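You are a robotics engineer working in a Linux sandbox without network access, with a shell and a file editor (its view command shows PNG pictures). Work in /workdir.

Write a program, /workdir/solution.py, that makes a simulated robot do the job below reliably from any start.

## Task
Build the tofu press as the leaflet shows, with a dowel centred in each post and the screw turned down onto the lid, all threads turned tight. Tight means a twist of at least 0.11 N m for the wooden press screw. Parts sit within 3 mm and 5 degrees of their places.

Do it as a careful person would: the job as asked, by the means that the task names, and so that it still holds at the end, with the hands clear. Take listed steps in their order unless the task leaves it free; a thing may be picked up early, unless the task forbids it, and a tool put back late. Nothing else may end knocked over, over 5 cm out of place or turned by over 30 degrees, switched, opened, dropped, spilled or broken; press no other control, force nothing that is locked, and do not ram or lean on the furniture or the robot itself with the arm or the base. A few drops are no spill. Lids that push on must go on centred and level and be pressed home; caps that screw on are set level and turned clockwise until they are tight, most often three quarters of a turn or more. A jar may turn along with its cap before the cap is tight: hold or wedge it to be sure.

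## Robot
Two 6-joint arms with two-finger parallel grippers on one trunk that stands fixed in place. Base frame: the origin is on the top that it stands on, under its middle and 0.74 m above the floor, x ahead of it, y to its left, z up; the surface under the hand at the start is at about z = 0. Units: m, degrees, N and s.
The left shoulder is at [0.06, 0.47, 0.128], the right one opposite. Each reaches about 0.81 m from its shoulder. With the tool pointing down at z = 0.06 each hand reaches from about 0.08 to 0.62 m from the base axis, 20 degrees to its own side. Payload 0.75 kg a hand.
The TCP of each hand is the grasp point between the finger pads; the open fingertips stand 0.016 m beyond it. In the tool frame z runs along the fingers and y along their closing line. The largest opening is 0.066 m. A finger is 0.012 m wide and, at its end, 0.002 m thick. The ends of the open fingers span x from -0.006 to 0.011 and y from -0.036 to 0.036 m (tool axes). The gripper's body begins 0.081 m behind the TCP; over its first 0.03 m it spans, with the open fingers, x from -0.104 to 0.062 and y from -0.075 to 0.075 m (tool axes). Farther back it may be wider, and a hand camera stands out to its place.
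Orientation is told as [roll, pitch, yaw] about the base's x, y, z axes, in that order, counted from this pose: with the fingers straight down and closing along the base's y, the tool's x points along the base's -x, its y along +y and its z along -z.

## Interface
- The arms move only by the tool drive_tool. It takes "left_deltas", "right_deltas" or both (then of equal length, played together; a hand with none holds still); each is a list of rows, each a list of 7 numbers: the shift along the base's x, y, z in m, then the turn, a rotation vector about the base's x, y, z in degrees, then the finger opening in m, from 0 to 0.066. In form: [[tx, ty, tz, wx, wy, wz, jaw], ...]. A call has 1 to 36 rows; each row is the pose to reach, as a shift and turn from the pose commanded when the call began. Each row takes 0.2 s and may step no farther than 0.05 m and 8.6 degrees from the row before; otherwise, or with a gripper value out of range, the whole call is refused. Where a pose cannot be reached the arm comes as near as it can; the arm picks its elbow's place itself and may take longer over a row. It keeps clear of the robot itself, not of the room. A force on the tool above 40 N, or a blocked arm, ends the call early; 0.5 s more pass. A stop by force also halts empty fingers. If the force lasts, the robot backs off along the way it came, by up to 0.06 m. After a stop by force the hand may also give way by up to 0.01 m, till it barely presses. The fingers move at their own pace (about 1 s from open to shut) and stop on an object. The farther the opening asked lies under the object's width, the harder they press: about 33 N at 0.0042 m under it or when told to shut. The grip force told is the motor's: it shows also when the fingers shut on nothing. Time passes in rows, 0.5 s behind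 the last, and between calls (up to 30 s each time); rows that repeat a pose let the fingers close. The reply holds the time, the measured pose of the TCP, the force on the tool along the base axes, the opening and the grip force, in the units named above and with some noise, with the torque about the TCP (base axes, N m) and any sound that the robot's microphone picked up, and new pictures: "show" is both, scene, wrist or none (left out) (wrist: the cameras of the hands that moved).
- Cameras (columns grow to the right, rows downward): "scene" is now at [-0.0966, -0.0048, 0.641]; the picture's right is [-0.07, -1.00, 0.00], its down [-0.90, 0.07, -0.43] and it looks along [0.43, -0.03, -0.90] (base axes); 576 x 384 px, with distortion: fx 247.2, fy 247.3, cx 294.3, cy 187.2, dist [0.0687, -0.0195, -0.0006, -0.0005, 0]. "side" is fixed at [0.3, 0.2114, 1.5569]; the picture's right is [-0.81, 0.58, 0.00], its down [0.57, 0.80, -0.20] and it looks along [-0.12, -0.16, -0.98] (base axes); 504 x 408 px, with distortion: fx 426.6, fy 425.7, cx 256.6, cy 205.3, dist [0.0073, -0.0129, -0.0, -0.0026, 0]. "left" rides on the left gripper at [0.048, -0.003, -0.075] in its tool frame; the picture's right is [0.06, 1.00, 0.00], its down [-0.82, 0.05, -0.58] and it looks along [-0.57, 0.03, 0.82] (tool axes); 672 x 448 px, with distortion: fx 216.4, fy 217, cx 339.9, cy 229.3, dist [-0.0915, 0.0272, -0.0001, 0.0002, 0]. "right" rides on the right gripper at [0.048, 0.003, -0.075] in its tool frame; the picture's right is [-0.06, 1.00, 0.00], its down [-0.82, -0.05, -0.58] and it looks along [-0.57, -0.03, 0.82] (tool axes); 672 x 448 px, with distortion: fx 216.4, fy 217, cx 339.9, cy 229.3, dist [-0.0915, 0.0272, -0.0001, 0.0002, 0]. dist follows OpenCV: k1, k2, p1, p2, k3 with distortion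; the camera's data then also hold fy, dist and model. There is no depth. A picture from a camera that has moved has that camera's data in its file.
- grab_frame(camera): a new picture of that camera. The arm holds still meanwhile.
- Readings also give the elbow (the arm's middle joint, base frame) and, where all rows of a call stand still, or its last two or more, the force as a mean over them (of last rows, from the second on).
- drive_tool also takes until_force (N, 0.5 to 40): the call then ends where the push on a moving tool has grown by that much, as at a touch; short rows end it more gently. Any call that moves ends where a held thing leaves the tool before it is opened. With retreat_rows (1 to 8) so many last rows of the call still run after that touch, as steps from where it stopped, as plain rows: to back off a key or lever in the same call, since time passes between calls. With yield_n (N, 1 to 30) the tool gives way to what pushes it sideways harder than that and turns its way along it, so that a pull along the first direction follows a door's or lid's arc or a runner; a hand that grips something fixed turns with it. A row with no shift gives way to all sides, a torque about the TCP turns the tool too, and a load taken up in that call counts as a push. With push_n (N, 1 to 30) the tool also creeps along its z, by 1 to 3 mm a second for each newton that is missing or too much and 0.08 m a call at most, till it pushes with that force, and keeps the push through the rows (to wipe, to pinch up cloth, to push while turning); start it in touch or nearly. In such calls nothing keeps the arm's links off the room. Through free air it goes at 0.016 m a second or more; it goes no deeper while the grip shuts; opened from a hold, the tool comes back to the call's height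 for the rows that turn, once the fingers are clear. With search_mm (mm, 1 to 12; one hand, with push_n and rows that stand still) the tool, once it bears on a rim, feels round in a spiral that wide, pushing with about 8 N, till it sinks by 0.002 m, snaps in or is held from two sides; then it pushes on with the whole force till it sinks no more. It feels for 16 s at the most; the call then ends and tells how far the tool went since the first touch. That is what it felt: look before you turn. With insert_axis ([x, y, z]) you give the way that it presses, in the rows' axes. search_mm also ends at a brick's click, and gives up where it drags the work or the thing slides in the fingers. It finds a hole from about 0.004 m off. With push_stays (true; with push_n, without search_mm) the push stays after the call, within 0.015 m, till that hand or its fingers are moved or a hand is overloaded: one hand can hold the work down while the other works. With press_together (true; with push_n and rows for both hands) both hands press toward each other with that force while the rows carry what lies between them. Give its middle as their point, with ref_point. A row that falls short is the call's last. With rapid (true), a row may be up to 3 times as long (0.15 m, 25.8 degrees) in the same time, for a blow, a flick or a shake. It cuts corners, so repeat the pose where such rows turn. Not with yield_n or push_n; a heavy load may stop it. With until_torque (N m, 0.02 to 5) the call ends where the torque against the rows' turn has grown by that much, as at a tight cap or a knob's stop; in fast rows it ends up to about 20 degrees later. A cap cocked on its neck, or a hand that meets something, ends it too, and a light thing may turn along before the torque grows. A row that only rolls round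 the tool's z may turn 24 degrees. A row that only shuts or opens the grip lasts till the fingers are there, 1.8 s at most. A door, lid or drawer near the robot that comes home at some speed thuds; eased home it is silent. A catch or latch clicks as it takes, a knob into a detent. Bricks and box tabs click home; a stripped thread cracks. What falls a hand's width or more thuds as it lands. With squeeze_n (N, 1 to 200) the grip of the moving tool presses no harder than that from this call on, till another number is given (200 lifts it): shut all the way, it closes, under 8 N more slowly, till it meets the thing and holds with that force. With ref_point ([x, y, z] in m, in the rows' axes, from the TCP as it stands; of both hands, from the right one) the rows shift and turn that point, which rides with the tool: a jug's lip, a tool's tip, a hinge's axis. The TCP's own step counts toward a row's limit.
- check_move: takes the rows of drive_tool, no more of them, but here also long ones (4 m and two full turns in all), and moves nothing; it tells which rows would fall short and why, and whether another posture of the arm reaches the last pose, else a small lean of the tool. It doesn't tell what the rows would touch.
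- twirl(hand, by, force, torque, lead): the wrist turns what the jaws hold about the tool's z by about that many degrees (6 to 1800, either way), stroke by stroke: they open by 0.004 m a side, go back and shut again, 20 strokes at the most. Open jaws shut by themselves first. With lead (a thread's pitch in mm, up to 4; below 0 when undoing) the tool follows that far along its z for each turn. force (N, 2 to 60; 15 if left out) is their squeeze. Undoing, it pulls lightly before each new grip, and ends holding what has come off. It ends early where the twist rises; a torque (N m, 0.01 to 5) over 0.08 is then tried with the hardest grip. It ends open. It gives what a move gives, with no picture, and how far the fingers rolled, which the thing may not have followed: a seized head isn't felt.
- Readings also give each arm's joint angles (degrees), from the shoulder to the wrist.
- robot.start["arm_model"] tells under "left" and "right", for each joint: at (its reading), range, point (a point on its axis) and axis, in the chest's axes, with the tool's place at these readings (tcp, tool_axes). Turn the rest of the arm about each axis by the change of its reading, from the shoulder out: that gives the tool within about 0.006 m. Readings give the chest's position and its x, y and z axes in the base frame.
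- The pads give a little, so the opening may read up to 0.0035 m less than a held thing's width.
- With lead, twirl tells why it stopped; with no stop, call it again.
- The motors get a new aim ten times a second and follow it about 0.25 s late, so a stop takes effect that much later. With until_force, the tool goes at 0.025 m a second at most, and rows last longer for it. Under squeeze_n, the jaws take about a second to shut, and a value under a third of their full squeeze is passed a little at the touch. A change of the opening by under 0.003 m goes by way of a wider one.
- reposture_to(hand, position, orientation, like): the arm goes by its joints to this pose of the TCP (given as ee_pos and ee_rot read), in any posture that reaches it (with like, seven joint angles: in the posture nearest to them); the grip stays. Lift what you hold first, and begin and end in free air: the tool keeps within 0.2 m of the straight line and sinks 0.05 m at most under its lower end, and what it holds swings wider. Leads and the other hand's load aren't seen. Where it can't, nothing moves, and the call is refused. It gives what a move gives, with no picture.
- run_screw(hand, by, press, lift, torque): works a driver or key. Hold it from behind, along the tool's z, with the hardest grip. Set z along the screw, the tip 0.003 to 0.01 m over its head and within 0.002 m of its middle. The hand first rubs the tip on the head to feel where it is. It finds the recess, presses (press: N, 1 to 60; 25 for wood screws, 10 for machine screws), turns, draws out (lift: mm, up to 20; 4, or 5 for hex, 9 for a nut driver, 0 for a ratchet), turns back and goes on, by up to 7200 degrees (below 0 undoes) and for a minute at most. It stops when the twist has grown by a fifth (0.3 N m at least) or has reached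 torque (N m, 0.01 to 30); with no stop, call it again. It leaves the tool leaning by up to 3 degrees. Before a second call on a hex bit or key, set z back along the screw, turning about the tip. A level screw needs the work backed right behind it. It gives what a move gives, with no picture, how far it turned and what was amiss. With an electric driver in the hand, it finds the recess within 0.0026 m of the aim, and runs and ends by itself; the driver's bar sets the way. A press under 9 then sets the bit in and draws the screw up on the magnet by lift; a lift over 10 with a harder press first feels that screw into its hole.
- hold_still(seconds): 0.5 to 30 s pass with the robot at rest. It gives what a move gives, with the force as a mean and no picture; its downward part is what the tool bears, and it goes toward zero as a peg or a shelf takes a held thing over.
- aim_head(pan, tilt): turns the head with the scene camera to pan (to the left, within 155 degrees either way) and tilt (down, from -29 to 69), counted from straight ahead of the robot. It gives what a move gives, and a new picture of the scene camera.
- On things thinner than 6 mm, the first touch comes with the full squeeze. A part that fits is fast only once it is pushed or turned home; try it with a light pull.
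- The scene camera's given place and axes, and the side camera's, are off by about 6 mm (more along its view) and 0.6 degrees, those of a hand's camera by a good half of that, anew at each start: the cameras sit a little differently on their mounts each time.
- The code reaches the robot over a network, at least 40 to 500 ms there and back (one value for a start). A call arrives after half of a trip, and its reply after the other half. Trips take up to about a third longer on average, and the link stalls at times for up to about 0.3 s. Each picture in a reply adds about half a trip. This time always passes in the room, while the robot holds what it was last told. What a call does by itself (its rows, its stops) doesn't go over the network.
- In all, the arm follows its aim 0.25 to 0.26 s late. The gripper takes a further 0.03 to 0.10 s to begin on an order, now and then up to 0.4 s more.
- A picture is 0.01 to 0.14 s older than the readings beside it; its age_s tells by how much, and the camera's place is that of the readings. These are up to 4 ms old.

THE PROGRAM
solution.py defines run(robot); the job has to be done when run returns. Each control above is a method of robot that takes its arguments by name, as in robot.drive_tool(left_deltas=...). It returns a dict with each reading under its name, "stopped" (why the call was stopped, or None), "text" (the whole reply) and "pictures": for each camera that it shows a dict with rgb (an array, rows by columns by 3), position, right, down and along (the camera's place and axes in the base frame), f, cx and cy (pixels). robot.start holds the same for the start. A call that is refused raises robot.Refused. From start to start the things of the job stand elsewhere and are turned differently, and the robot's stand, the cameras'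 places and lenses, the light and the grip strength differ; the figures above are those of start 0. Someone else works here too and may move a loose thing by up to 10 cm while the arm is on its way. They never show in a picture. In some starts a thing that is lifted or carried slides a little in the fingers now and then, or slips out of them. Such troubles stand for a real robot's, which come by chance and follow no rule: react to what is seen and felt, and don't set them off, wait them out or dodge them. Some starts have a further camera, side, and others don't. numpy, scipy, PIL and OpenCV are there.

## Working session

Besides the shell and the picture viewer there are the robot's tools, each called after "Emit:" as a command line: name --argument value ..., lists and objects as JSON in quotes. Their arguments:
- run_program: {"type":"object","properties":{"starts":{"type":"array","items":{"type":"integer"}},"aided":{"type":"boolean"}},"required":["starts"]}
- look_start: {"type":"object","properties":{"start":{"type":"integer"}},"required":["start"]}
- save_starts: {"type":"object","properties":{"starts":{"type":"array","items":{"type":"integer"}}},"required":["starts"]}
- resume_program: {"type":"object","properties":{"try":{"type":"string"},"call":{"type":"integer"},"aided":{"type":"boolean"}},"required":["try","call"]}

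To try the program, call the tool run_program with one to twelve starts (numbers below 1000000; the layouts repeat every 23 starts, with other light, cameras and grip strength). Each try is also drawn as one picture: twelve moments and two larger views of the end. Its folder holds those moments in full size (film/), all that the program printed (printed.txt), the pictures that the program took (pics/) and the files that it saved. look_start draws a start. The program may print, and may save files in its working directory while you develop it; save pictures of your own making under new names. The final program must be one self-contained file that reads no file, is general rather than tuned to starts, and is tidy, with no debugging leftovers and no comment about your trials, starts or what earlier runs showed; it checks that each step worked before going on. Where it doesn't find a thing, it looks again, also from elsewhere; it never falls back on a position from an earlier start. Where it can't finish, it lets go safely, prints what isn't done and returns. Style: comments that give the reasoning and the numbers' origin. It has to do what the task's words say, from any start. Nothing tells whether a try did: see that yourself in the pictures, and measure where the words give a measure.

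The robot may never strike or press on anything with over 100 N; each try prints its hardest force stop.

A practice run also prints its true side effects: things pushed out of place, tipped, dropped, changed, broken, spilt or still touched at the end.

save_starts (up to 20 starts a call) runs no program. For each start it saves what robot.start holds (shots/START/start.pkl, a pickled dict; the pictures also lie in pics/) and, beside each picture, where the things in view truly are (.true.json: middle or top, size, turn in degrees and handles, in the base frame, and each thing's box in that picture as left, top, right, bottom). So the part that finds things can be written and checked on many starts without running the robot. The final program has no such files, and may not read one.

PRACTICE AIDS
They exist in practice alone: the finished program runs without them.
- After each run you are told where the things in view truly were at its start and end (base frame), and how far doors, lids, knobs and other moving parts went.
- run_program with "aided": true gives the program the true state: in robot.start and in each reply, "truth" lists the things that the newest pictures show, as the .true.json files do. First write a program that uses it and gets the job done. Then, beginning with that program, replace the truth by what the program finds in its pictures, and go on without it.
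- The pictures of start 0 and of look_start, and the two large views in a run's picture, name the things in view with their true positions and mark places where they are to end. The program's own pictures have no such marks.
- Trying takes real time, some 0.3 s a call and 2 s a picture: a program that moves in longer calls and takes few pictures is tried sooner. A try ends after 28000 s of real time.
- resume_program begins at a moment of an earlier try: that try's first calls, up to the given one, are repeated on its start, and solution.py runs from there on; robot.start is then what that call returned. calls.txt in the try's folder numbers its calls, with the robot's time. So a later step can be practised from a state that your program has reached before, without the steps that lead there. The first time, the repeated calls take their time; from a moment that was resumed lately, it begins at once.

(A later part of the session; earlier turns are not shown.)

```bash
cd /workdir; cat dev/p1_geom.py dev/p2_parts.py
```

```text
import copy
import itertools
import math

import cv2
import numpy as np
from scipy import ndimage
from scipy.spatial import cKDTree
from scipy.spatial.transform import Rotation

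cv2.setNumThreads(1)
DEG = math.pi / 180
X, Y, Z = np.eye(3)


# ---------------------------------------------------------------- poses
# A pose is a 4 x 4 matrix; a twist is [shift, rotation vector] in m and rad.

def turn(vector):
    return cv2.Rodrigues(np.asarray(vector, float))[0]


def turn_of(matrix):
    return Rotation.from_matrix(matrix).as_rotvec()


def pose(place=(0, 0, 0), rot=(0, 0, 0)):
    """A pose from a place and either a rotation vector or a rotation matrix."""
    out = np.eye(4)
    out[:3, :3] = turn(rot) if np.ndim(rot) == 1 else rot
    out[:3, 3] = place
    return out


def inv(T):
    return pose(-T[:3, :3].T @ T[:3, 3], T[:3, :3].T)


def apply(T, points):
    return np.asarray(points, float) @ T[:3, :3].T + T[:3, 3]


def shifted(T, shift):
    return pose(T[:3, 3] + shift, T[:3, :3])


def nudged(T, twist):
    """T shifted, and turned about its own origin, along the outer frame's axes."""
    return pose(T[:3, 3] + twist[:3], turn(twist[3:]) @ T[:3, :3])


def gap(A, B):
    """The twist that nudges B onto A."""
    return np.r_[A[:3, 3] - B[:3, 3], turn_of(A[:3, :3] @ B[:3, :3].T)]


def skew(v):
    return np.array([[0, -v[2], v[1]], [v[2], 0, -v[0]], [-v[1], v[0], 0]])


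def norm(v):
    return float(np.linalg.norm(v))


def unit(v):
    return np.asarray(v, float) / (norm(v) + 1e-12)


def yaw_of(T):
    return math.atan2(T[1, 0], T[0, 0])


def spread(mm, degrees):
    """Six standard deviations from millimetres and degrees (one value or three each)."""
    return np.r_[np.broadcast_to(mm, 3) * 1e-3, np.broadcast_to(degrees, 3) * DEG]


# ---------------------------------------------------------------- shapes

def rectangle(half_u, half_v, u=0.0, v=0.0):
    return [(u - half_u, v - half_v), (u + half_u, v - half_v), (u + half_u, v + half_v), (u - half_u, v + half_v)]


def circle(radius, u=0.0, v=0.0, corners=20):
    return [(u + radius * math.cos(a), v + radius * math.sin(a)) for a in np.arange(corners) * 2 * math.pi / corners]


def mirrored(half):
    """A closed outline from its right half, given from bottom to top."""
    return list(half) + [(-u, v) for u, v in half[::-1]]


class Shape:
    """A part as the cameras see it (points on its edges) and as a solid (boxes). Given in mm, kept in m."""

    SPACING = 3.5
    # How far a round part stands out from its boxes, in m.
    ROUND = 0.0
    PLANES = {"z": np.eye(3), "y": np.array([X, Z, -Y]), "x": np.array([Y, Z, X])}

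    def __init__(self):
        self.lines, self.solids = [], []

    def outline(self, corners, axis, level, side, hole=False):
        """The rim of a face that looks along +axis or -axis (side); the corners run anticlockwise."""
        frame = self.PLANES[axis]
        for a, b in zip(corners, corners[1:] + corners[:1]):
            out = unit([b[1] - a[1], a[0] - b[0], 0]) * (-1 if hole else 1)
            face = np.array([0, 0, side]) @ frame
            self.lines.append((np.r_[a, level] @ frame, np.r_[b, level] @ frame, face,
                               face if hole else out @ frame, False))

    def walls(self, corners, axis, low, high, hole=False, smooth=False):
        """The upright edges of a prism. On a round one only those that make its silhouette count."""
        frame = self.PLANES[axis]
        for a, b, c in zip(corners[-1:] + corners[:-1], corners, corners[1:] + corners[:1]):
            n1, n2 = (unit([q[1] - p[1], p[0] - q[0], 0]) @ frame * (-1 if hole else 1) for p, q in ((a, b), (b, c)))
            self.lines.append((np.r_[b, low] @ frame, np.r_[b, high] @ frame, n1, n2, smooth or n1 @ n2 > 0.9))

    def prism(self, corners, axis, low, high, smooth=False):
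        self.outline(corners, axis, high, 1)
        self.outline(corners, axis, low, -1)
        self.walls(corners, axis, low, high, smooth=smooth)

    def box(self, x, y, z, colour):
        self.solids.append((x, y, z, colour))

    def finish(self, *stances):
        """Stances are the turns from upright, in degrees about x and y, in which the part can also lie."""
        self.stances = [np.array([*tip, 0]) * DEG for tip in ((0, 0),) + stances]
        rows = []
        for a, b, n1, n2, smooth in self.lines:
            count = max(1, round(norm(b - a) / self.SPACING))
            rows += [np.r_[(a + (b - a) * (k + 0.5) / count) * 1e-3, unit(b - a), n1, n2, smooth] for k in range(count)]
        rows = np.array(rows)
        self.points, self.tangents, self.normal_a, self.normal_b = (rows[:, k:k + 3] for k in (0, 3, 6, 9))
        self.smooth, self.size = rows[:, 12] > 0, np.abs(self.points).max(0)
        spans = np.array([s[:3] for s in self.solids], float) * 1e-3
        self.centres, self.halves = spans.mean(2), np.abs(spans[..., 1] - spans[..., 0]) / 2
        # Points on the edges and faces that stand for the part when it is carried past other things.
        faces = [centre + half * spot for centre, half in zip(self.centres, self.halves)
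                 for spot in itertools.product(*(np.linspace(-1, 1, 2 + int(h / 0.008)) for h in np.minimum(half, 0.15)))
                 if np.abs(spot).max() == 1]
        skin = np.vstack([self.points, faces])
        self.skin = skin[np.unique(np.rint(skin / 0.009), axis=0, return_index=True)[1]]
        self.low, self.high = (self.centres - self.halves).min(0), (self.centres + self.halves).max(0)
        self.bulk = np.average(self.centres, axis=0, weights=self.halves.prod(1))
        self.colours = np.array([s[3] for s in self.solids])
        return self


# ---------------------------------------------------------------- the parts
# Sizes in mm, measured in close pictures of the parts. Each origin is the middle of the part's bounding box,
# and z is up when the part sits in the finished press.

PALE, YELLOW, RED, BROWN, BLUE, TABLE, PAPER, UNKNOWN = range(8)


def base_shape():
    s = Shape()
    end = [(130, -85), (130, -15), (126.5, -11.5), (98.6, -11.5), (98.6, 11.5), (126.5, 11.5), (130, 15), (130, 85)]
    s.prism(end + [(-u, -v) for u, v in end], "z", 2.2, 20)
    s.box((-98.6, 98.6), (-14, 14), (2.2, 20), PALE)
    for k in (-1, 1):
        s.outline(rectangle(80.75, 5.7, 0, k * 45.05), "z", 20, 1, hole=True)
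        runner = rectangle(127, 12, 0, k * 68)
        s.outline(runner, "z", -20, -1)
        s.walls(runner, "z", -20, 2.2)
        s.box((-127, 127), (k * 56, k * 80), (-20, 2.2), BROWN)
        s.box((-130, 130), (k * 13, k * 85), (2.2, 20), PALE)
    for u, v in itertools.product(range(-40, 41, 20), (-24, 0, 24)):
        s.outline(circle(2.2, u, v, 8), "z", 20, 1, hole=True)
    return s.finish()


def long_shape():
    s = Shape()
    s.prism(mirrored([(78, -30), (80, -28), (80, 30), (65.7, 30), (65.7, 2.2), (54.3, 2.2), (54.3, 30)]), "y", -5, 5)
    s.box((-80, 80), (-5, 5), (-29.5, 2.2), YELLOW)
    s.box((-54.3, 54.3), (-5, 5), (1, 30), YELLOW)
    for k in (-1, 1):
        s.box((k * 65.7, k * 80), (-5, 5), (1, 30), YELLOW)
        for u, v in itertools.product((-36, -12, 12, 36), (-12, 8)):
            s.outline(circle(1.8, u, v, 8), "y", k * 5, k, hole=True)
    return s.finish((90, 0), (-90, 0), (180, 0))


def short_shape():
    s = Shape()
    s.prism(mirrored([(37.3, -27.5), (39.3, -24), (39.3, 0.4), (50.7, 0.4), (50.7, -24), (52.7, -27.5), (65, -27.5),
                      (65, 27.5)]), "y", -5, 5)
    s.box((-65, 65), (-5, 5), (0.4, 27.5), RED)
    s.box((-39.3, 39.3), (-5, 5), (-27, 1.4), RED)
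    for k in (-1, 1):
        s.box((k * 50.7, k * 65), (-5, 5), (-27, 1.4), RED)
        for u, v in itertools.product((-22, 0, 22), (-14.5, 5.5)):
            s.outline(circle(1.8, u, v, 8), "y", k * 5, k, hole=True)
    return s.finish((90, 0), (-90, 0), (180, 0))


def lid_shape():
    s = Shape()
    s.prism(mirrored([(51.5, -38.5), (53.5, -36.5), (53.5, 36.5), (51.5, 38.5)]), "z", -37.5, -25.5)
    s.prism(rectangle(19.7, 17.3), "z", -25.5, 37.5)
    s.box((-52.5, 52.5), (-37.5, 37.5), (-37.5, -25.5), YELLOW)
    s.box((-19.7, 19.7), (-17.3, 17.3), (-25.5, 37.5), PALE)
    for u, v in itertools.product((-38, 38), (-22, 0, 22)):
        s.outline(circle(1.8, u, v, 8), "z", -25.5, 1, hole=True)
    return s.finish((90, 0), (-90, 0), (0, 90), (0, -90), (180, 0))


def post_shape():
    s = Shape()
    s.prism(mirrored([(20, -82), (20, -69), (11, -66.5), (11, -48.2), (20, -48.2), (20, 32), (10, 32), (10, 78.5),
                      (8, 82)]), "x", -13, 13)
    for k in (-1, 1):
        s.outline(circle(6.5, 0, 59.5, 16), "y", k * 10, k, hole=True)
    for half, low, high in ((20, -82, -69), (11, -70, -47), (20, -48.2, 32), (10, 31, 81)):
        s.box((-13, 13), (-half, half), (low, high), PALE)
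    return s.finish((90, 0), (-90, 0), (0, 90), (0, -90), (60, 0), (-60, 0), (0, 60), (0, -60))


def beam_shape():
    s = Shape()
    s.prism(mirrored([(136.3, -22), (140, -18.3), (140, 18.3), (136.3, 22)]), "z", -15, 7)
    for k in (-1, 1):
        s.outline(rectangle(13.8, 10.75, k * 112.2), "z", 7, 1, hole=True)
        s.outline(rectangle(13.8, 10.75, k * 112.2), "z", -15, -1, hole=True)
    s.outline(circle(12.3, corners=24), "z", -15, -1, hole=True)
    s.prism(circle(21.8, corners=32), "z", 7, 15, smooth=True)
    s.outline(circle(12.3, corners=24), "z", 12.3, 1, hole=True)
    s.outline(circle(15, corners=24), "z", 15, 1, hole=True)
    s.box((-138, 138), (-22, 22), (-15, 7), RED)
    s.box((-15, 15), (-15, 15), (7, 11), PALE)
    return s.finish((90, 0), (-90, 0), (180, 0))


def dowel_shape():
    s = Shape()
    s.ROUND = 0.002
    s.walls(circle(6), "y", -35.5, 35.5, smooth=True)
    for k in (-1, 1):
        s.outline(circle(4.7, corners=12), "y", k * 37, k)
    s.box((-4.2, 4.2), (-36, 36), (-4.2, 4.2), BROWN)
    return s.finish()


def screw_shape():
    s = Shape()
    s.ROUND = 0.007
    angles = np.arange(36) * 10 * DEG
    radii = 20.7 + 1.3 * np.cos(6 * angles)
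    s.prism(list(zip(radii * np.cos(angles), radii * np.sin(angles))), "z", 17, 36, smooth=True)
    s.outline(circle(11.6), "z", -39, -1)
    s.walls(circle(11.6), "z", -39, 17, smooth=True)
    s.box((-14, 14), (-14, 14), (17, 39), PALE)
    s.box((-7.5, 7.5), (-7.5, 7.5), (-39, 17), PALE)
    return s.finish((80, 0), (-80, 0), (180, 0))


def leaflet_shape():
    """An A3 sheet that leans back by 30 degrees on a stand; the origin is under the middle of its lower edge."""
    s = Shape()
    corners = [np.array(corner) for corner in ((0, -210, 6.5), (0, 210, 6.5), (148, 210, 264), (148, -210, 264))]
    s.lines = [(a, b, unit([-0.87, 0, 0.5]), unit([0.87, 0, -0.5]), False) for a, b in zip(corners, np.roll(corners, 1, 0))]
    s.box((0, 195), (-210, 210), (0, 5), PAPER)
    for step in np.arange(20) / 20:
        s.box((148 * step + 1, 148 * step + 12), (-210, 210), (258 * step, 258 * step + 13), PAPER)
    return s.finish()


def block_shape(*boxes):
    """Something that is only kept clear of, not looked for."""
    s = Shape()
    s.outline(rectangle(1, 1), "z", 0, 1)
    for box in boxes:
        s.box(*box, BLUE)
    return s.finish()


def rack_board_shape():
    """The left board with its four racks; the origin is on its top, and x points to the robot's right."""
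    return block_shape(((-150, 150), (-130, 130), (-10, 0)),
                       *(((-103, -22), (y - 12, y + 12), (0, 14)) for y in (-90, -30, 30, 90)))


def cradle_board_shape():
    """The right board with two ribs, four cradles, a round socket and two square ones."""
    return block_shape(((-150, 150), (-130, 130), (-10, 0)), ((-104, -66), (66, 104), (0, 26)),
                       *(((x - 4, x + 4), (-122, -78), (0, 13)) for x in (-70, 70)),
                       *(((x - 13, x + 13), (y - 4, y + 4), (0, 17)) for x in (-100, -30) for y in (-37, 8)),
                       *(((x - 21, x + 21), (60, 114), (0, 14)) for x in (38, 118)))


def room_shape():
    """In the robot's frame: the wall on its left, its trunk with the trunk's foot, and the arms' feet."""
    return block_shape(((-400, 900), (610, 700), (0, 900)), ((-150, 25), (-25, 25), (0, 900)), ((-50, 50), (-50, 50), (0, 70)),
                       *(((-100, 160), (y - 100, y + 100), (0, 15)) for y in (-470, 470)),
                       *(((-100, 125), (y - 70, y + 70), (0, 130)) for y in (-470, 470)))


# Corners of one finger in the tool's frame, y counted from the pad outwards, triangulated from the hand's pictures.
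FINGER = dict(tip=(8.48, 0.3, 15.54), back=(-1.53, 0.05, 14.67), root=(-25.06, 6.61, -50.88), strut=(6.82, 3.91, -24.91),
              knee=(10.54, 6.06, -44.21), heel=(18.31, 6.98, -52.25), foot=(14.9, 7.48, -56.32),
              sole=(-4.88, 7.23, -56.45), flank=(16.55, 20.27, -25.95))
FINGER_EDGES = ("tip", "back"), ("back", "root"), ("strut", "knee"), ("knee", "heel"), ("foot", "sole"), ("tip", "flank")
# Two hulls that cover a finger and its carriage in the picture.
FINGER_HULLS = (list(FINGER.values()) + [(20, 27, -37), (-30, 8, -62)],
                [(20, 27, -37), (22, 50, -40), (20, 80, -47), (-5, 75, -65), (-30, 8, -62), (20, 6, -66)])


def fingers_shape(opening):
    s = Shape()
    s.SPACING = 1.2
    for k in (-1, 1):
        face = unit([0.5, -0.3 * k, -0.8])
        for edge in FINGER_EDGES:
            a, b = ((np.array(FINGER[name]) + [0, 500 * opening, 0]) * [1, k, 1] for name in edge)
            s.lines.append((a, b, face, -face, False))
    s.box((0, 1), (0, 1), (0, 1), BROWN)
    return s.finish()
```

```bash
cd /workdir; cat dev/p3_fit.py dev/p4_arm.py
```

```text
# ---------------------------------------------------------------- fitting shapes to pictures

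class Body:
    """Something with a pose that a fit may change: a part, a pair of fingers or a camera."""

    def __init__(self, T, shape=None):
        self.T, self.shape = T, shape

    def nudge(self, change):
        self.T = nudged(self.T, change)


class View(Body):
    """A picture with its camera; the pose's axes are the picture's right, its down and its line of sight."""

    def __init__(self, picture):
        axes = np.array([picture["right"], picture["down"], picture["along"]], float).T
        super().__init__(pose(picture["position"], Rotation.from_matrix(axes).as_matrix()))
        self.rgb = np.ascontiguousarray(picture["rgb"][..., :3])
        self.focal = np.array([picture["f"], picture.get("fy", picture["f"])], float)
        self.centre = np.array([picture["cx"], picture["cy"]], float)
        self.dist = np.asarray(picture.get("dist", np.zeros(5)), float)
        self.size = np.array(self.rgb.shape[1::-1])
        self.hidden = np.zeros(self.rgb.shape[:2], bool)

    def project(self, points, slopes=False):
        """Pixels of points in the room and whether they are in the picture; also d(pixel)/d(point) if asked."""
        local = (points - self.T[:3, 3]) @ self.T[:3, :3]
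        depth = np.maximum(local[..., 2], 1e-3)
        x, y = local[..., 0] / depth, local[..., 1] / depth
        k1, k2, p1, p2, k3 = self.dist
        # The lens polynomial folds back far outside the picture, so it is held constant there.
        r2 = np.minimum(x * x + y * y, 4.0 if k2 > 0 else 2.2)
        gain = 1 + r2 * (k1 + r2 * (k2 + r2 * k3))
        pixels = np.stack([x * gain + 2 * p1 * x * y + p2 * (r2 + 2 * x * x),
                           y * gain + 2 * p2 * x * y + p1 * (r2 + 2 * y * y)], -1) * self.focal + self.centre
        inside = (local[..., 2] > 0.015) & (pixels > 3).all(-1) & (pixels < self.size - 4).all(-1)
        if not slopes:
            return pixels, inside
        rise = 2 * (k1 + 2 * k2 * r2)
        a, b, c = gain + rise * x * x, rise * x * y, gain + rise * y * y
        slope = np.stack([np.stack([a, b, -a * x - b * y], -1), np.stack([b, c, -b * x - c * y], -1)], -2)
        return pixels, inside, slope * self.focal[:, None] / depth[..., None, None] @ self.T[:3, :3].T

    def rays(self, pixels):
        matrix = np.array([[self.focal[0], 0, self.centre[0]], [0, self.focal[1], self.centre[1]], [0, 0, 1]])
        flat = cv2.undistortPoints(np.asarray(pixels, float).reshape(-1, 1, 2), matrix, self.dist)[:, 0]
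        return np.c_[flat, np.ones(len(flat))] @ self.T[:3, :3].T

    def at(self, layer, pixels):
        """A per-pixel layer read at the nearest pixels."""
        u, v = (np.clip(pixels[..., k] + 0.5, 0, self.size[k] - 1).astype(int) for k in (0, 1))
        return layer[v, u]

    def sees(self, points, owner, bodies, margin=0.0012):
        """Which of the owner's points are in the picture with no other solid before them."""
        pixels, seen = self.project(points)
        seen &= ~self.at(self.hidden, pixels)
        for body in bodies:
            index = np.flatnonzero(seen)
            if len(index):
                seen[index] = ~blocked(self.T[:3, 3], points[index], body, -0.0004 if body is owner else margin)
        return seen


def blocked(eye, points, body, margin):
    """Which lines from the eye to the points pass through the body's boxes, grown by the margin."""
    start = (apply(inv(body.T), eye) - body.shape.centres).astype(np.float32)
    way = ((points - eye) @ body.T[:3, :3]).astype(np.float32)
    half = (body.shape.halves + margin).astype(np.float32)
    enter, leave = 0.0, 1.0
    for k in range(3):
        rate = 1 / (way[:, k, None] + 1e-9)
        t1, t2 = (-half[:, k] - start[:, k]) * rate, (half[:, k] - start[:, k]) * rate
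        enter, leave = np.maximum(enter, np.minimum(t1, t2)), np.minimum(leave, np.maximum(t1, t2))
    return (enter < leave).any(1)


class Edges:
    """A body's edge points that one view should show, with the steps in colour found across each of them."""

    def __init__(self, view, body, bodies, reach):
        self.view, self.body = view, body
        shape, R = body.shape, body.T[:3, :3]
        sight = apply(inv(body.T), view.T[:3, 3]) - shape.points
        sight /= np.linalg.norm(sight, axis=1, keepdims=True)
        a, b = (sight * shape.normal_a).sum(1), (sight * shape.normal_b).sum(1)
        rim = a * b < 0
        index = np.flatnonzero(np.where(shape.smooth, rim, np.maximum(a, b) > 0.03))
        index = index[view.sees(apply(body.T, shape.points[index]), body, bodies)]
        pixels, _, slope = view.project(apply(body.T, shape.points[index]), True)
        along = (slope @ (shape.tangents[index] @ R.T)[..., None])[..., 0]
        length = np.linalg.norm(along, axis=1)
        along /= length[:, None] + 1e-9
        self.index, self.pixels, self.rim = index, pixels, rim[index]
        self.normals = along[:, ::-1] * [1, -1]
        # Points closer than 3 px share their pixels and count for less.
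        self.share = np.minimum(length * shape.SPACING * 1e-3 / 3, 1)
        if len(index) == 0:
            self.offsets = self.strength = np.zeros((0, 1))
            return
        steps = np.arange(-reach - 2, reach + 3)
        grid = (pixels[:, None] + steps[:, None] * self.normals[:, None]).astype(np.float32)
        profile = sum(cv2.remap(view.rgb, grid + (k * along[:, None]).astype(np.float32), None, cv2.INTER_LINEAR,
                                borderMode=cv2.BORDER_REPLICATE).astype(np.float32) for k in (-1.5, -0.5, 0.5, 1.5)) / 4
        step = (profile[:, 2:] - profile[:, :-2]) / 2
        grey = step.mean(2)
        # Grain and shade change mostly the brightness, so a change of hue weighs more.
        size = np.sqrt(grey ** 2 + 2 * ((step - grey[..., None]) ** 2).sum(2))
        left, mid, right = size[:, :-2], size[:, 1:-1], size[:, 2:]
        peak = (mid > left) & (mid >= right) & ~view.at(view.hidden, grid[:, 2:-2])
        self.offsets = steps[2:-2] + np.clip((left - right) / (2 * (left - 2 * mid + right) - 1e-6), -0.5, 0.5)
        # A step of 5 % of the brightness per pixel is a sure edge; grain and noise stay under half of that.
        contrast = mid / (profile[:, 2:-2].mean(2) + 30) / 0.05
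        self.strength = peak * contrast ** 3 / (1 + contrast ** 3)

    def match(self, blur):
        """Each point's distance in pixels to the steps near it, its weight, and the distance's slope in the room."""
        points = apply(self.body.T, self.body.shape.points[self.index])
        pixels, _, slope = self.view.project(points, True)
        apart = self.offsets - ((pixels - self.pixels) * self.normals).sum(1)[:, None]
        odds = self.strength * np.exp(-0.5 * (apart / blur) ** 2)
        total = odds.sum(1)
        return ((odds * apart).sum(1) / (total + 1e-9), self.share * total / (total + 0.15),
                (self.normals[:, None] @ slope)[:, 0], points)

    def support(self, blur=0.9):
        """The share of the points that lie on an edge, and how many points there are."""
        count = self.share.sum()
        return (self.match(blur)[1].sum() * 1.15 / count if count else 0.0), count


class Tie:
    """A belief that a body has the pose T in another's frame (None: the room), with deviations along that frame."""

    def __init__(self, body, parent, T, deviations):
        self.body, self.parent, self.T = body, parent, T
        self.weight = np.diag(1 / deviations ** 2) if np.ndim(deviations) == 1 else np.linalg.inv(deviations)

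    def miss(self):
        frame = np.eye(4) if self.parent is None else self.parent.T
        own = np.kron(np.eye(2), frame[:3, :3].T)
        other = -own
        other[:3, 3:] = frame[:3, :3].T @ skew(self.body.T[:3, 3] - frame[:3, 3])
        return gap(inv(frame) @ self.body.T, self.T), [(self.body, own), (self.parent, other)]


class Fit:
    """Moves the tied bodies and cameras until the bodies' edges lie on the pictures' edges (Gauss-Newton).

    The search across each edge narrows from round to round; `others` only hide things.
    """

    def __init__(self, views, bodies, ties, others=(), reaches=(8, 4, 2)):
        self.ties, self.free = ties, list(dict.fromkeys(tie.body for tie in ties))
        self.slot = {body: slice(6 * k, 6 * k + 6) for k, body in enumerate(self.free)}
        solids = list(bodies) + list(others)
        for reach in reaches:
            self.edges = [Edges(view, body, solids, reach) for view in views for body in bodies]
            self.edges = [edges for edges in self.edges if len(edges.index)]
            for blur in reach * np.array([0.6, 0.45, 0.35, 0.35]):
                self.step(max(blur, 0.8))

    def step(self, blur):
        size = 6 * len(self.free)
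        normal, pull = np.zeros((size, size)), np.zeros(size)

        def add(terms, weigh, wanted):
            terms = [(self.slot[body], slope) for body, slope in terms if body in self.slot]
            for rows, slope in terms:
                weighted = weigh(slope).T
                pull[rows] += weighted @ wanted
                for columns, other in terms:
                    normal[rows, columns] += weighted @ other

        for edges in self.edges:
            apart, weight, slope, points = edges.match(blur)
            # Neighbouring points err alike, hence a deviation well above a single step's.
            weight = weight[:, None] / (0.6 + 0.5 * blur) ** 2
            add([(body, sign * np.c_[slope, np.cross(points - body.T[:3, 3], slope)])
                 for body, sign in ((edges.body, 1), (edges.view, -1))], lambda s: weight * s, apart)
        for tie in self.ties:
            miss, terms = tie.miss()
            add(terms, lambda s: tie.weight @ s, -miss)
        self.covariance = np.linalg.inv(normal)
        change = self.covariance @ pull
        for body in self.free:
            body.nudge(change[self.slot[body]])

    def support(self, body, view=None):
        pairs = [edges.support() for edges in self.edges if edges.body is body and view in (None, edges.view)]
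        count = sum(n for _, n in pairs)
        return sum(share * n for share, n in pairs) / max(count, 1e-9), count

    def weakest(self, body):
        """The support for the body's place along the direction in which it has the least: a part slid along
        its length keeps its long edges on the picture's, but not its ends."""
        found, wanted = 1e-3 * np.eye(3), 1e-3 * np.eye(3)
        for edges in self.edges:
            if edges.body is body:
                _, weight, slope, _ = edges.match(0.9)
                slope /= np.linalg.norm(slope, axis=1, keepdims=True)
                found += 1.15 * slope.T @ (weight[:, None] * slope)
                wanted += slope.T @ (edges.share[:, None] * slope)
        return float(np.linalg.eigvals(np.linalg.solve(wanted, found)).real.min())

    def doubt(self, body, parent=None):
        """The covariance of a body's pose in another's frame."""
        slope = np.zeros((6, len(self.covariance)))
        for each, part in Tie(body, parent, np.eye(4), np.ones(6)).miss()[1]:
            if each in self.slot:
                slope[:, self.slot[each]] = part
        return slope @ self.covariance @ slope.T


# ---------------------------------------------------------------- the arms

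# Link lengths and the bend of the upper arm, worked out from robot.start["arm_model"].
UPPER, FORE, WRIST, CRANK = 0.30594, 0.3, 0.1997, math.atan2(0.06, 0.3)
FLANGE = np.array([[0, 0, 1.0], [0, 1, 0], [-1, 0, 0]])
DOWN = np.diag([-1.0, 1, -1])
# The joint ranges, less room for the friction lead; the wrist stays bent, away from its singular pose.
LOWEST = np.array([-150, -75, 28, -150, 12, -168]) * DEG
HIGHEST = np.array([150, 65, 168, 150, 121, 168]) * DEG
OPEN = 0.066


def spin(axis, angles):
    """Rotation matrices about one of the base's axes, for an array of angles."""
    K, angles = skew(axis), np.asarray(angles)[..., None, None]
    return np.eye(3) + np.sin(angles) * K + (1 - np.cos(angles)) * (K @ K)


def forward(shoulder, q):
    """The tool's pose, the elbow and the wrist for joint angles (any leading dimensions)."""
    waist = spin(Z, q[..., 0])
    elbow = shoulder + UPPER * (waist @ spin(Y, q[..., 1] + CRANK))[..., 2]
    fore = waist @ spin(Y, q[..., 1] + q[..., 2] - math.pi / 2)
    wrist = elbow + FORE * fore[..., 0]
    T = np.zeros(q.shape[:-1] + (4, 4))
    T[..., :3, :3] = fore @ spin(X, q[..., 3]) @ spin(Y, q[..., 4]) @ spin(X, q[..., 5]) @ FLANGE
    T[..., :3, 3], T[..., 3, 3] = wrist + WRIST * T[..., :3, 2], 1
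    return T, elbow, wrist


def inverse(shoulder, T):
    """The joint angles, elbow up. Beyond reach the arm comes out straight, which is outside the range above."""
    w = T[..., :3, 3] - WRIST * T[..., :3, 2] - shoulder
    d = np.linalg.norm(w, axis=-1)
    rise = np.arccos(np.clip((UPPER ** 2 + d * d - FORE ** 2) / (2 * UPPER * d), -1, 1))
    bend = np.arccos(np.clip((d * d - UPPER ** 2 - FORE ** 2) / (2 * UPPER * FORE), -1, 1))
    waist = np.arctan2(w[..., 1], w[..., 0])
    lean = np.arctan2(np.hypot(w[..., 0], w[..., 1]), w[..., 2]) - rise - CRANK
    fore = spin(Z, waist) @ spin(Y, lean + bend + CRANK - math.pi / 2)
    M = np.swapaxes(fore, -1, -2) @ T[..., :3, :3] @ FLANGE.T
    return np.stack([waist, lean, bend + CRANK, np.arctan2(M[..., 1, 0], -M[..., 2, 0]),
                     np.arccos(np.clip(M[..., 0, 0], -1, 1)), np.arctan2(M[..., 0, 1], M[..., 0, 2])], -1)


def leeway(q):
    """How far the joint that is nearest to the end of its range is from it."""
    return np.minimum(q - LOWEST, HIGHEST - q).min(-1)


def moments(q):
    """The weight's moments about the joints in N m, with about 0.9 kg each in upper arm, forearm and hand."""
    q = q * [0, 1, 1, 1, 1, 1]
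    T, elbow, wrist = forward(np.zeros(3), q)
    hand = 0.09 * T[..., :3, 2]
    fore = (wrist - elbow) / FORE
    twist = np.cross(hand, -Z)
    about_elbow = 1.5 * (wrist - elbow)[..., 0] + hand[..., 0]
    pitch_axis = np.cross(fore, hand) / (np.linalg.norm(np.cross(fore, hand), axis=-1, keepdims=True) + 1e-9)
    return 9 * np.stack([0 * about_elbow, about_elbow + 2.5 * elbow[..., 0], about_elbow, (twist * fore).sum(-1),
                         (twist * pitch_axis).sum(-1), 0 * about_elbow], -1)


# How far the joints are from their readings: a fixed offset (degrees) and a sag (degrees per N m of weight).
OFFSET_SPREAD = np.array([1, 0.8, 0.8, 2.5, 2, 2.5]) * DEG
USUAL_SAG = np.array([0, -0.05, -0.02, -0.15, -0.2, 0]) * DEG
SAG_SPREAD = np.array([0.001, 0.06, 0.15, 0.4, 0.5, 0.001]) * DEG


class Numbers:
    """Six numbers that a fit may change, together with what is believed of them beforehand."""

    def __init__(self, usual, deviations):
        self.body, self.usual, self.values, self.weight = self, usual, usual.copy(), np.diag(1 / deviations ** 2)

    def nudge(self, change):
        self.values = self.values + change

    def miss(self):
        return self.values - self.usual, [(self, np.eye(6))]


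class Trouble(Exception):
    """Something didn't go as planned."""


def eased(count):
    """Fractions of a move for its rows: it starts and ends at half speed, so the joints don't overshoot."""
    speeds = np.ones(count + 2)
    speeds[[0, -1]], speeds[-2] = 0.4, 0.7
    return np.cumsum(speeds) / speeds.sum()


def between(A, B, fractions):
    twist = gap(B, A)
    return np.array([nudged(A, twist * f) for f in fractions])


class Arm:
    """One arm. Joint angles are the ones read at the motors; poses are where the tool truly is, as far as known."""

    # Friction holds each joint this far behind its command, whichever way it goes (measured, degrees).
    LAG = np.array([0.1, 0.35, 0.35, 0.18, 0.25, 0.25]) * DEG
    # Weight makes a joint rest this far below its command, per N m.
    DROOP = 0.13 * DEG

    def __init__(self, robot, name):
        self.robot, self.name, self.side = robot, name, 1 if name == "left" else -1
        self.shoulder = np.array([0.0598, 0.47 * self.side, 0.1281])
        self.offsets, self.sag = Numbers(np.zeros(6), OFFSET_SPREAD), Numbers(USUAL_SAG, SAG_SPREAD)
        self.jaw, self.held, self.white = OPEN, None, np.zeros(2)
        self.read(robot.start)
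        self.command = self.aim = self.q
        self.mount = inv(forward(self.shoulder, self.q)[0]) @ View(robot.start["pictures"][name]).T

    def read(self, reply):
        rot = Rotation.from_euler("xyz", reply[self.name + "_ee_rot"], degrees=True).as_matrix() @ DOWN
        self.q = inverse(self.shoulder, pose(reply[self.name + "_ee_pos"], rot))
        self.width = reply[self.name + "_gripper_width"]

    def true_joints(self, q):
        return q + self.offsets.values + self.sag.values * moments(q)

    def tool_at(self, q):
        return forward(self.shoulder, self.true_joints(q))[0]

    @property
    def tool(self):
        return self.tool_at(self.q)

    def joints_for(self, T):
        wanted = inverse(self.shoulder, T) - self.offsets.values
        return wanted - self.sag.values * moments(wanted - self.sag.values * moments(wanted))

    def look(self):
        reply = self.robot.grab_frame(camera=self.name)
        self.read(reply)
        return HandView(self, reply["pictures"][self.name])

    def send(self, commands):
        """Drives through commanded joint angles, one row each, or more where a step is longer than a row may be."""
        rows = [self.command]
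        for command in commands:
            last = rows[-1]
            step = gap(forward(self.shoulder, command)[0], forward(self.shoulder, last)[0])
            count = math.ceil(max(norm(step[:3]) / 0.044, norm(step[3:]) / (7.4 * DEG), 1))
            rows += [last + (command - last) * (k + 1) / count for k in range(count)]
        # 22 rows can't add up to half a turn, beyond which a rotation vector would flip.
        for first in range(1, len(rows), 22):
            start, poses = forward(self.shoulder, self.command)[0], forward(self.shoulder, np.array(rows[first:first + 22]))[0]
            deltas = [[*(gap(T, start) / [1, 1, 1, DEG, DEG, DEG]).tolist(), float(self.jaw)] for T in poses]
            reply = self.robot.drive_tool(**{self.name + "_deltas": deltas})
            self.read(reply)
            self.command = rows[first + len(poses) - 1]
            if reply["stopped"] or "out of reach" in reply["text"]:
                # The robot then takes where the tool is for its command.
                self.command = self.aim = self.q
                raise Trouble(f"the {self.name} hand stopped: {reply['stopped'] or 'out of reach'}")

    def follow(self, path, pressing=False):
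        """Moves along joint angles, leading each joint by as much as its weight and friction hold it back.

        While pressing, the path goes on from where the last one aimed, not from where the work holds the hand.
        """
        before, commands = self.aim if pressing else self.q, []
        lead = self.command - before + self.DROOP * moments(before)
        for q, load in zip(path, moments(path)):
            band = self.LAG + [0, 0.045 * DEG, 0, 0, 0, 0] * np.abs(load)
            way, most = np.sign(q - before) * (np.abs(q - before) > 0.03 * DEG), 1.3 * band + 0.25 * DEG
            # A joint that is already pulled harder keeps its lead, so that repeated tries add up.
            lead = np.where(way == 0, np.clip(lead, -most, most), way * np.clip(way * lead, 0.85 * band, most))
            before = np.where(way == 0, before, q)
            commands.append(q - self.DROOP * load + lead)
        self.aim = path[-1]
        self.send(commands)

    def path_to(self, T, pace=0.012, start=None):
        """Joint angles along a straight line, `pace` metres (and a degree for each 3 mm of that) apart."""
        start = self.tool if start is None else start
        twist = gap(T, start)
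        count = int(max(norm(twist[:3]), norm(twist[3:]) * 0.17) / pace)
        return self.joints_for(between(start, T, eased(count) if count else [1.0]))

    def line(self, T, pace=0.012, pressing=False):
        path = self.path_to(T, pace, self.tool_at(self.aim) if pressing else None)
        if leeway(path).min() < -4 * DEG or np.abs(np.diff(np.vstack([self.q, path]), axis=0)).max() > 25 * DEG:
            raise Trouble(f"the {self.name} arm can't go straight to where it should")
        self.follow(path, pressing)

    def swing(self, corners):
        """Goes by the joints through a few postures."""
        path, last = [], self.q
        for q in corners:
            poses = self.tool_at(np.linspace(last, q, 8))
            steps = np.array([gap(B, A) for A, B in zip(poses, poses[1:])])
            count = np.maximum(np.linalg.norm(steps[:, :3], axis=1) / 0.034, np.linalg.norm(steps[:, 3:], axis=1) / (6 * DEG))
            path += list(last + (q - last) * eased(math.ceil(count.sum()))[:, None])
            last = q
        self.follow(np.array(path))

    def relax(self):
        """Takes the load off the joints, so that the hand doesn't jump when it lets go."""
        self.aim = self.q
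        self.send([self.q - self.DROOP * moments(self.q)])

    def grip(self, opening):
        self.jaw = min(opening, OPEN)
        self.send([self.command] * 2)

    def resync(self):
        """Rows count from the commanded pose, which no reading tells; going to the pose just read makes it known."""
        T = forward(self.shoulder, self.q)[0]
        angles = Rotation.from_matrix(T[:3, :3] @ DOWN).as_euler("xyz", degrees=True)
        self.command = self.aim = self.q
        try:
            self.read(self.robot.reposture_to(hand=self.name, position=T[:3, 3].tolist(), orientation=angles.tolist()))
        except self.robot.Refused:
            self.command = self.q - self.DROOP * moments(self.q)
```

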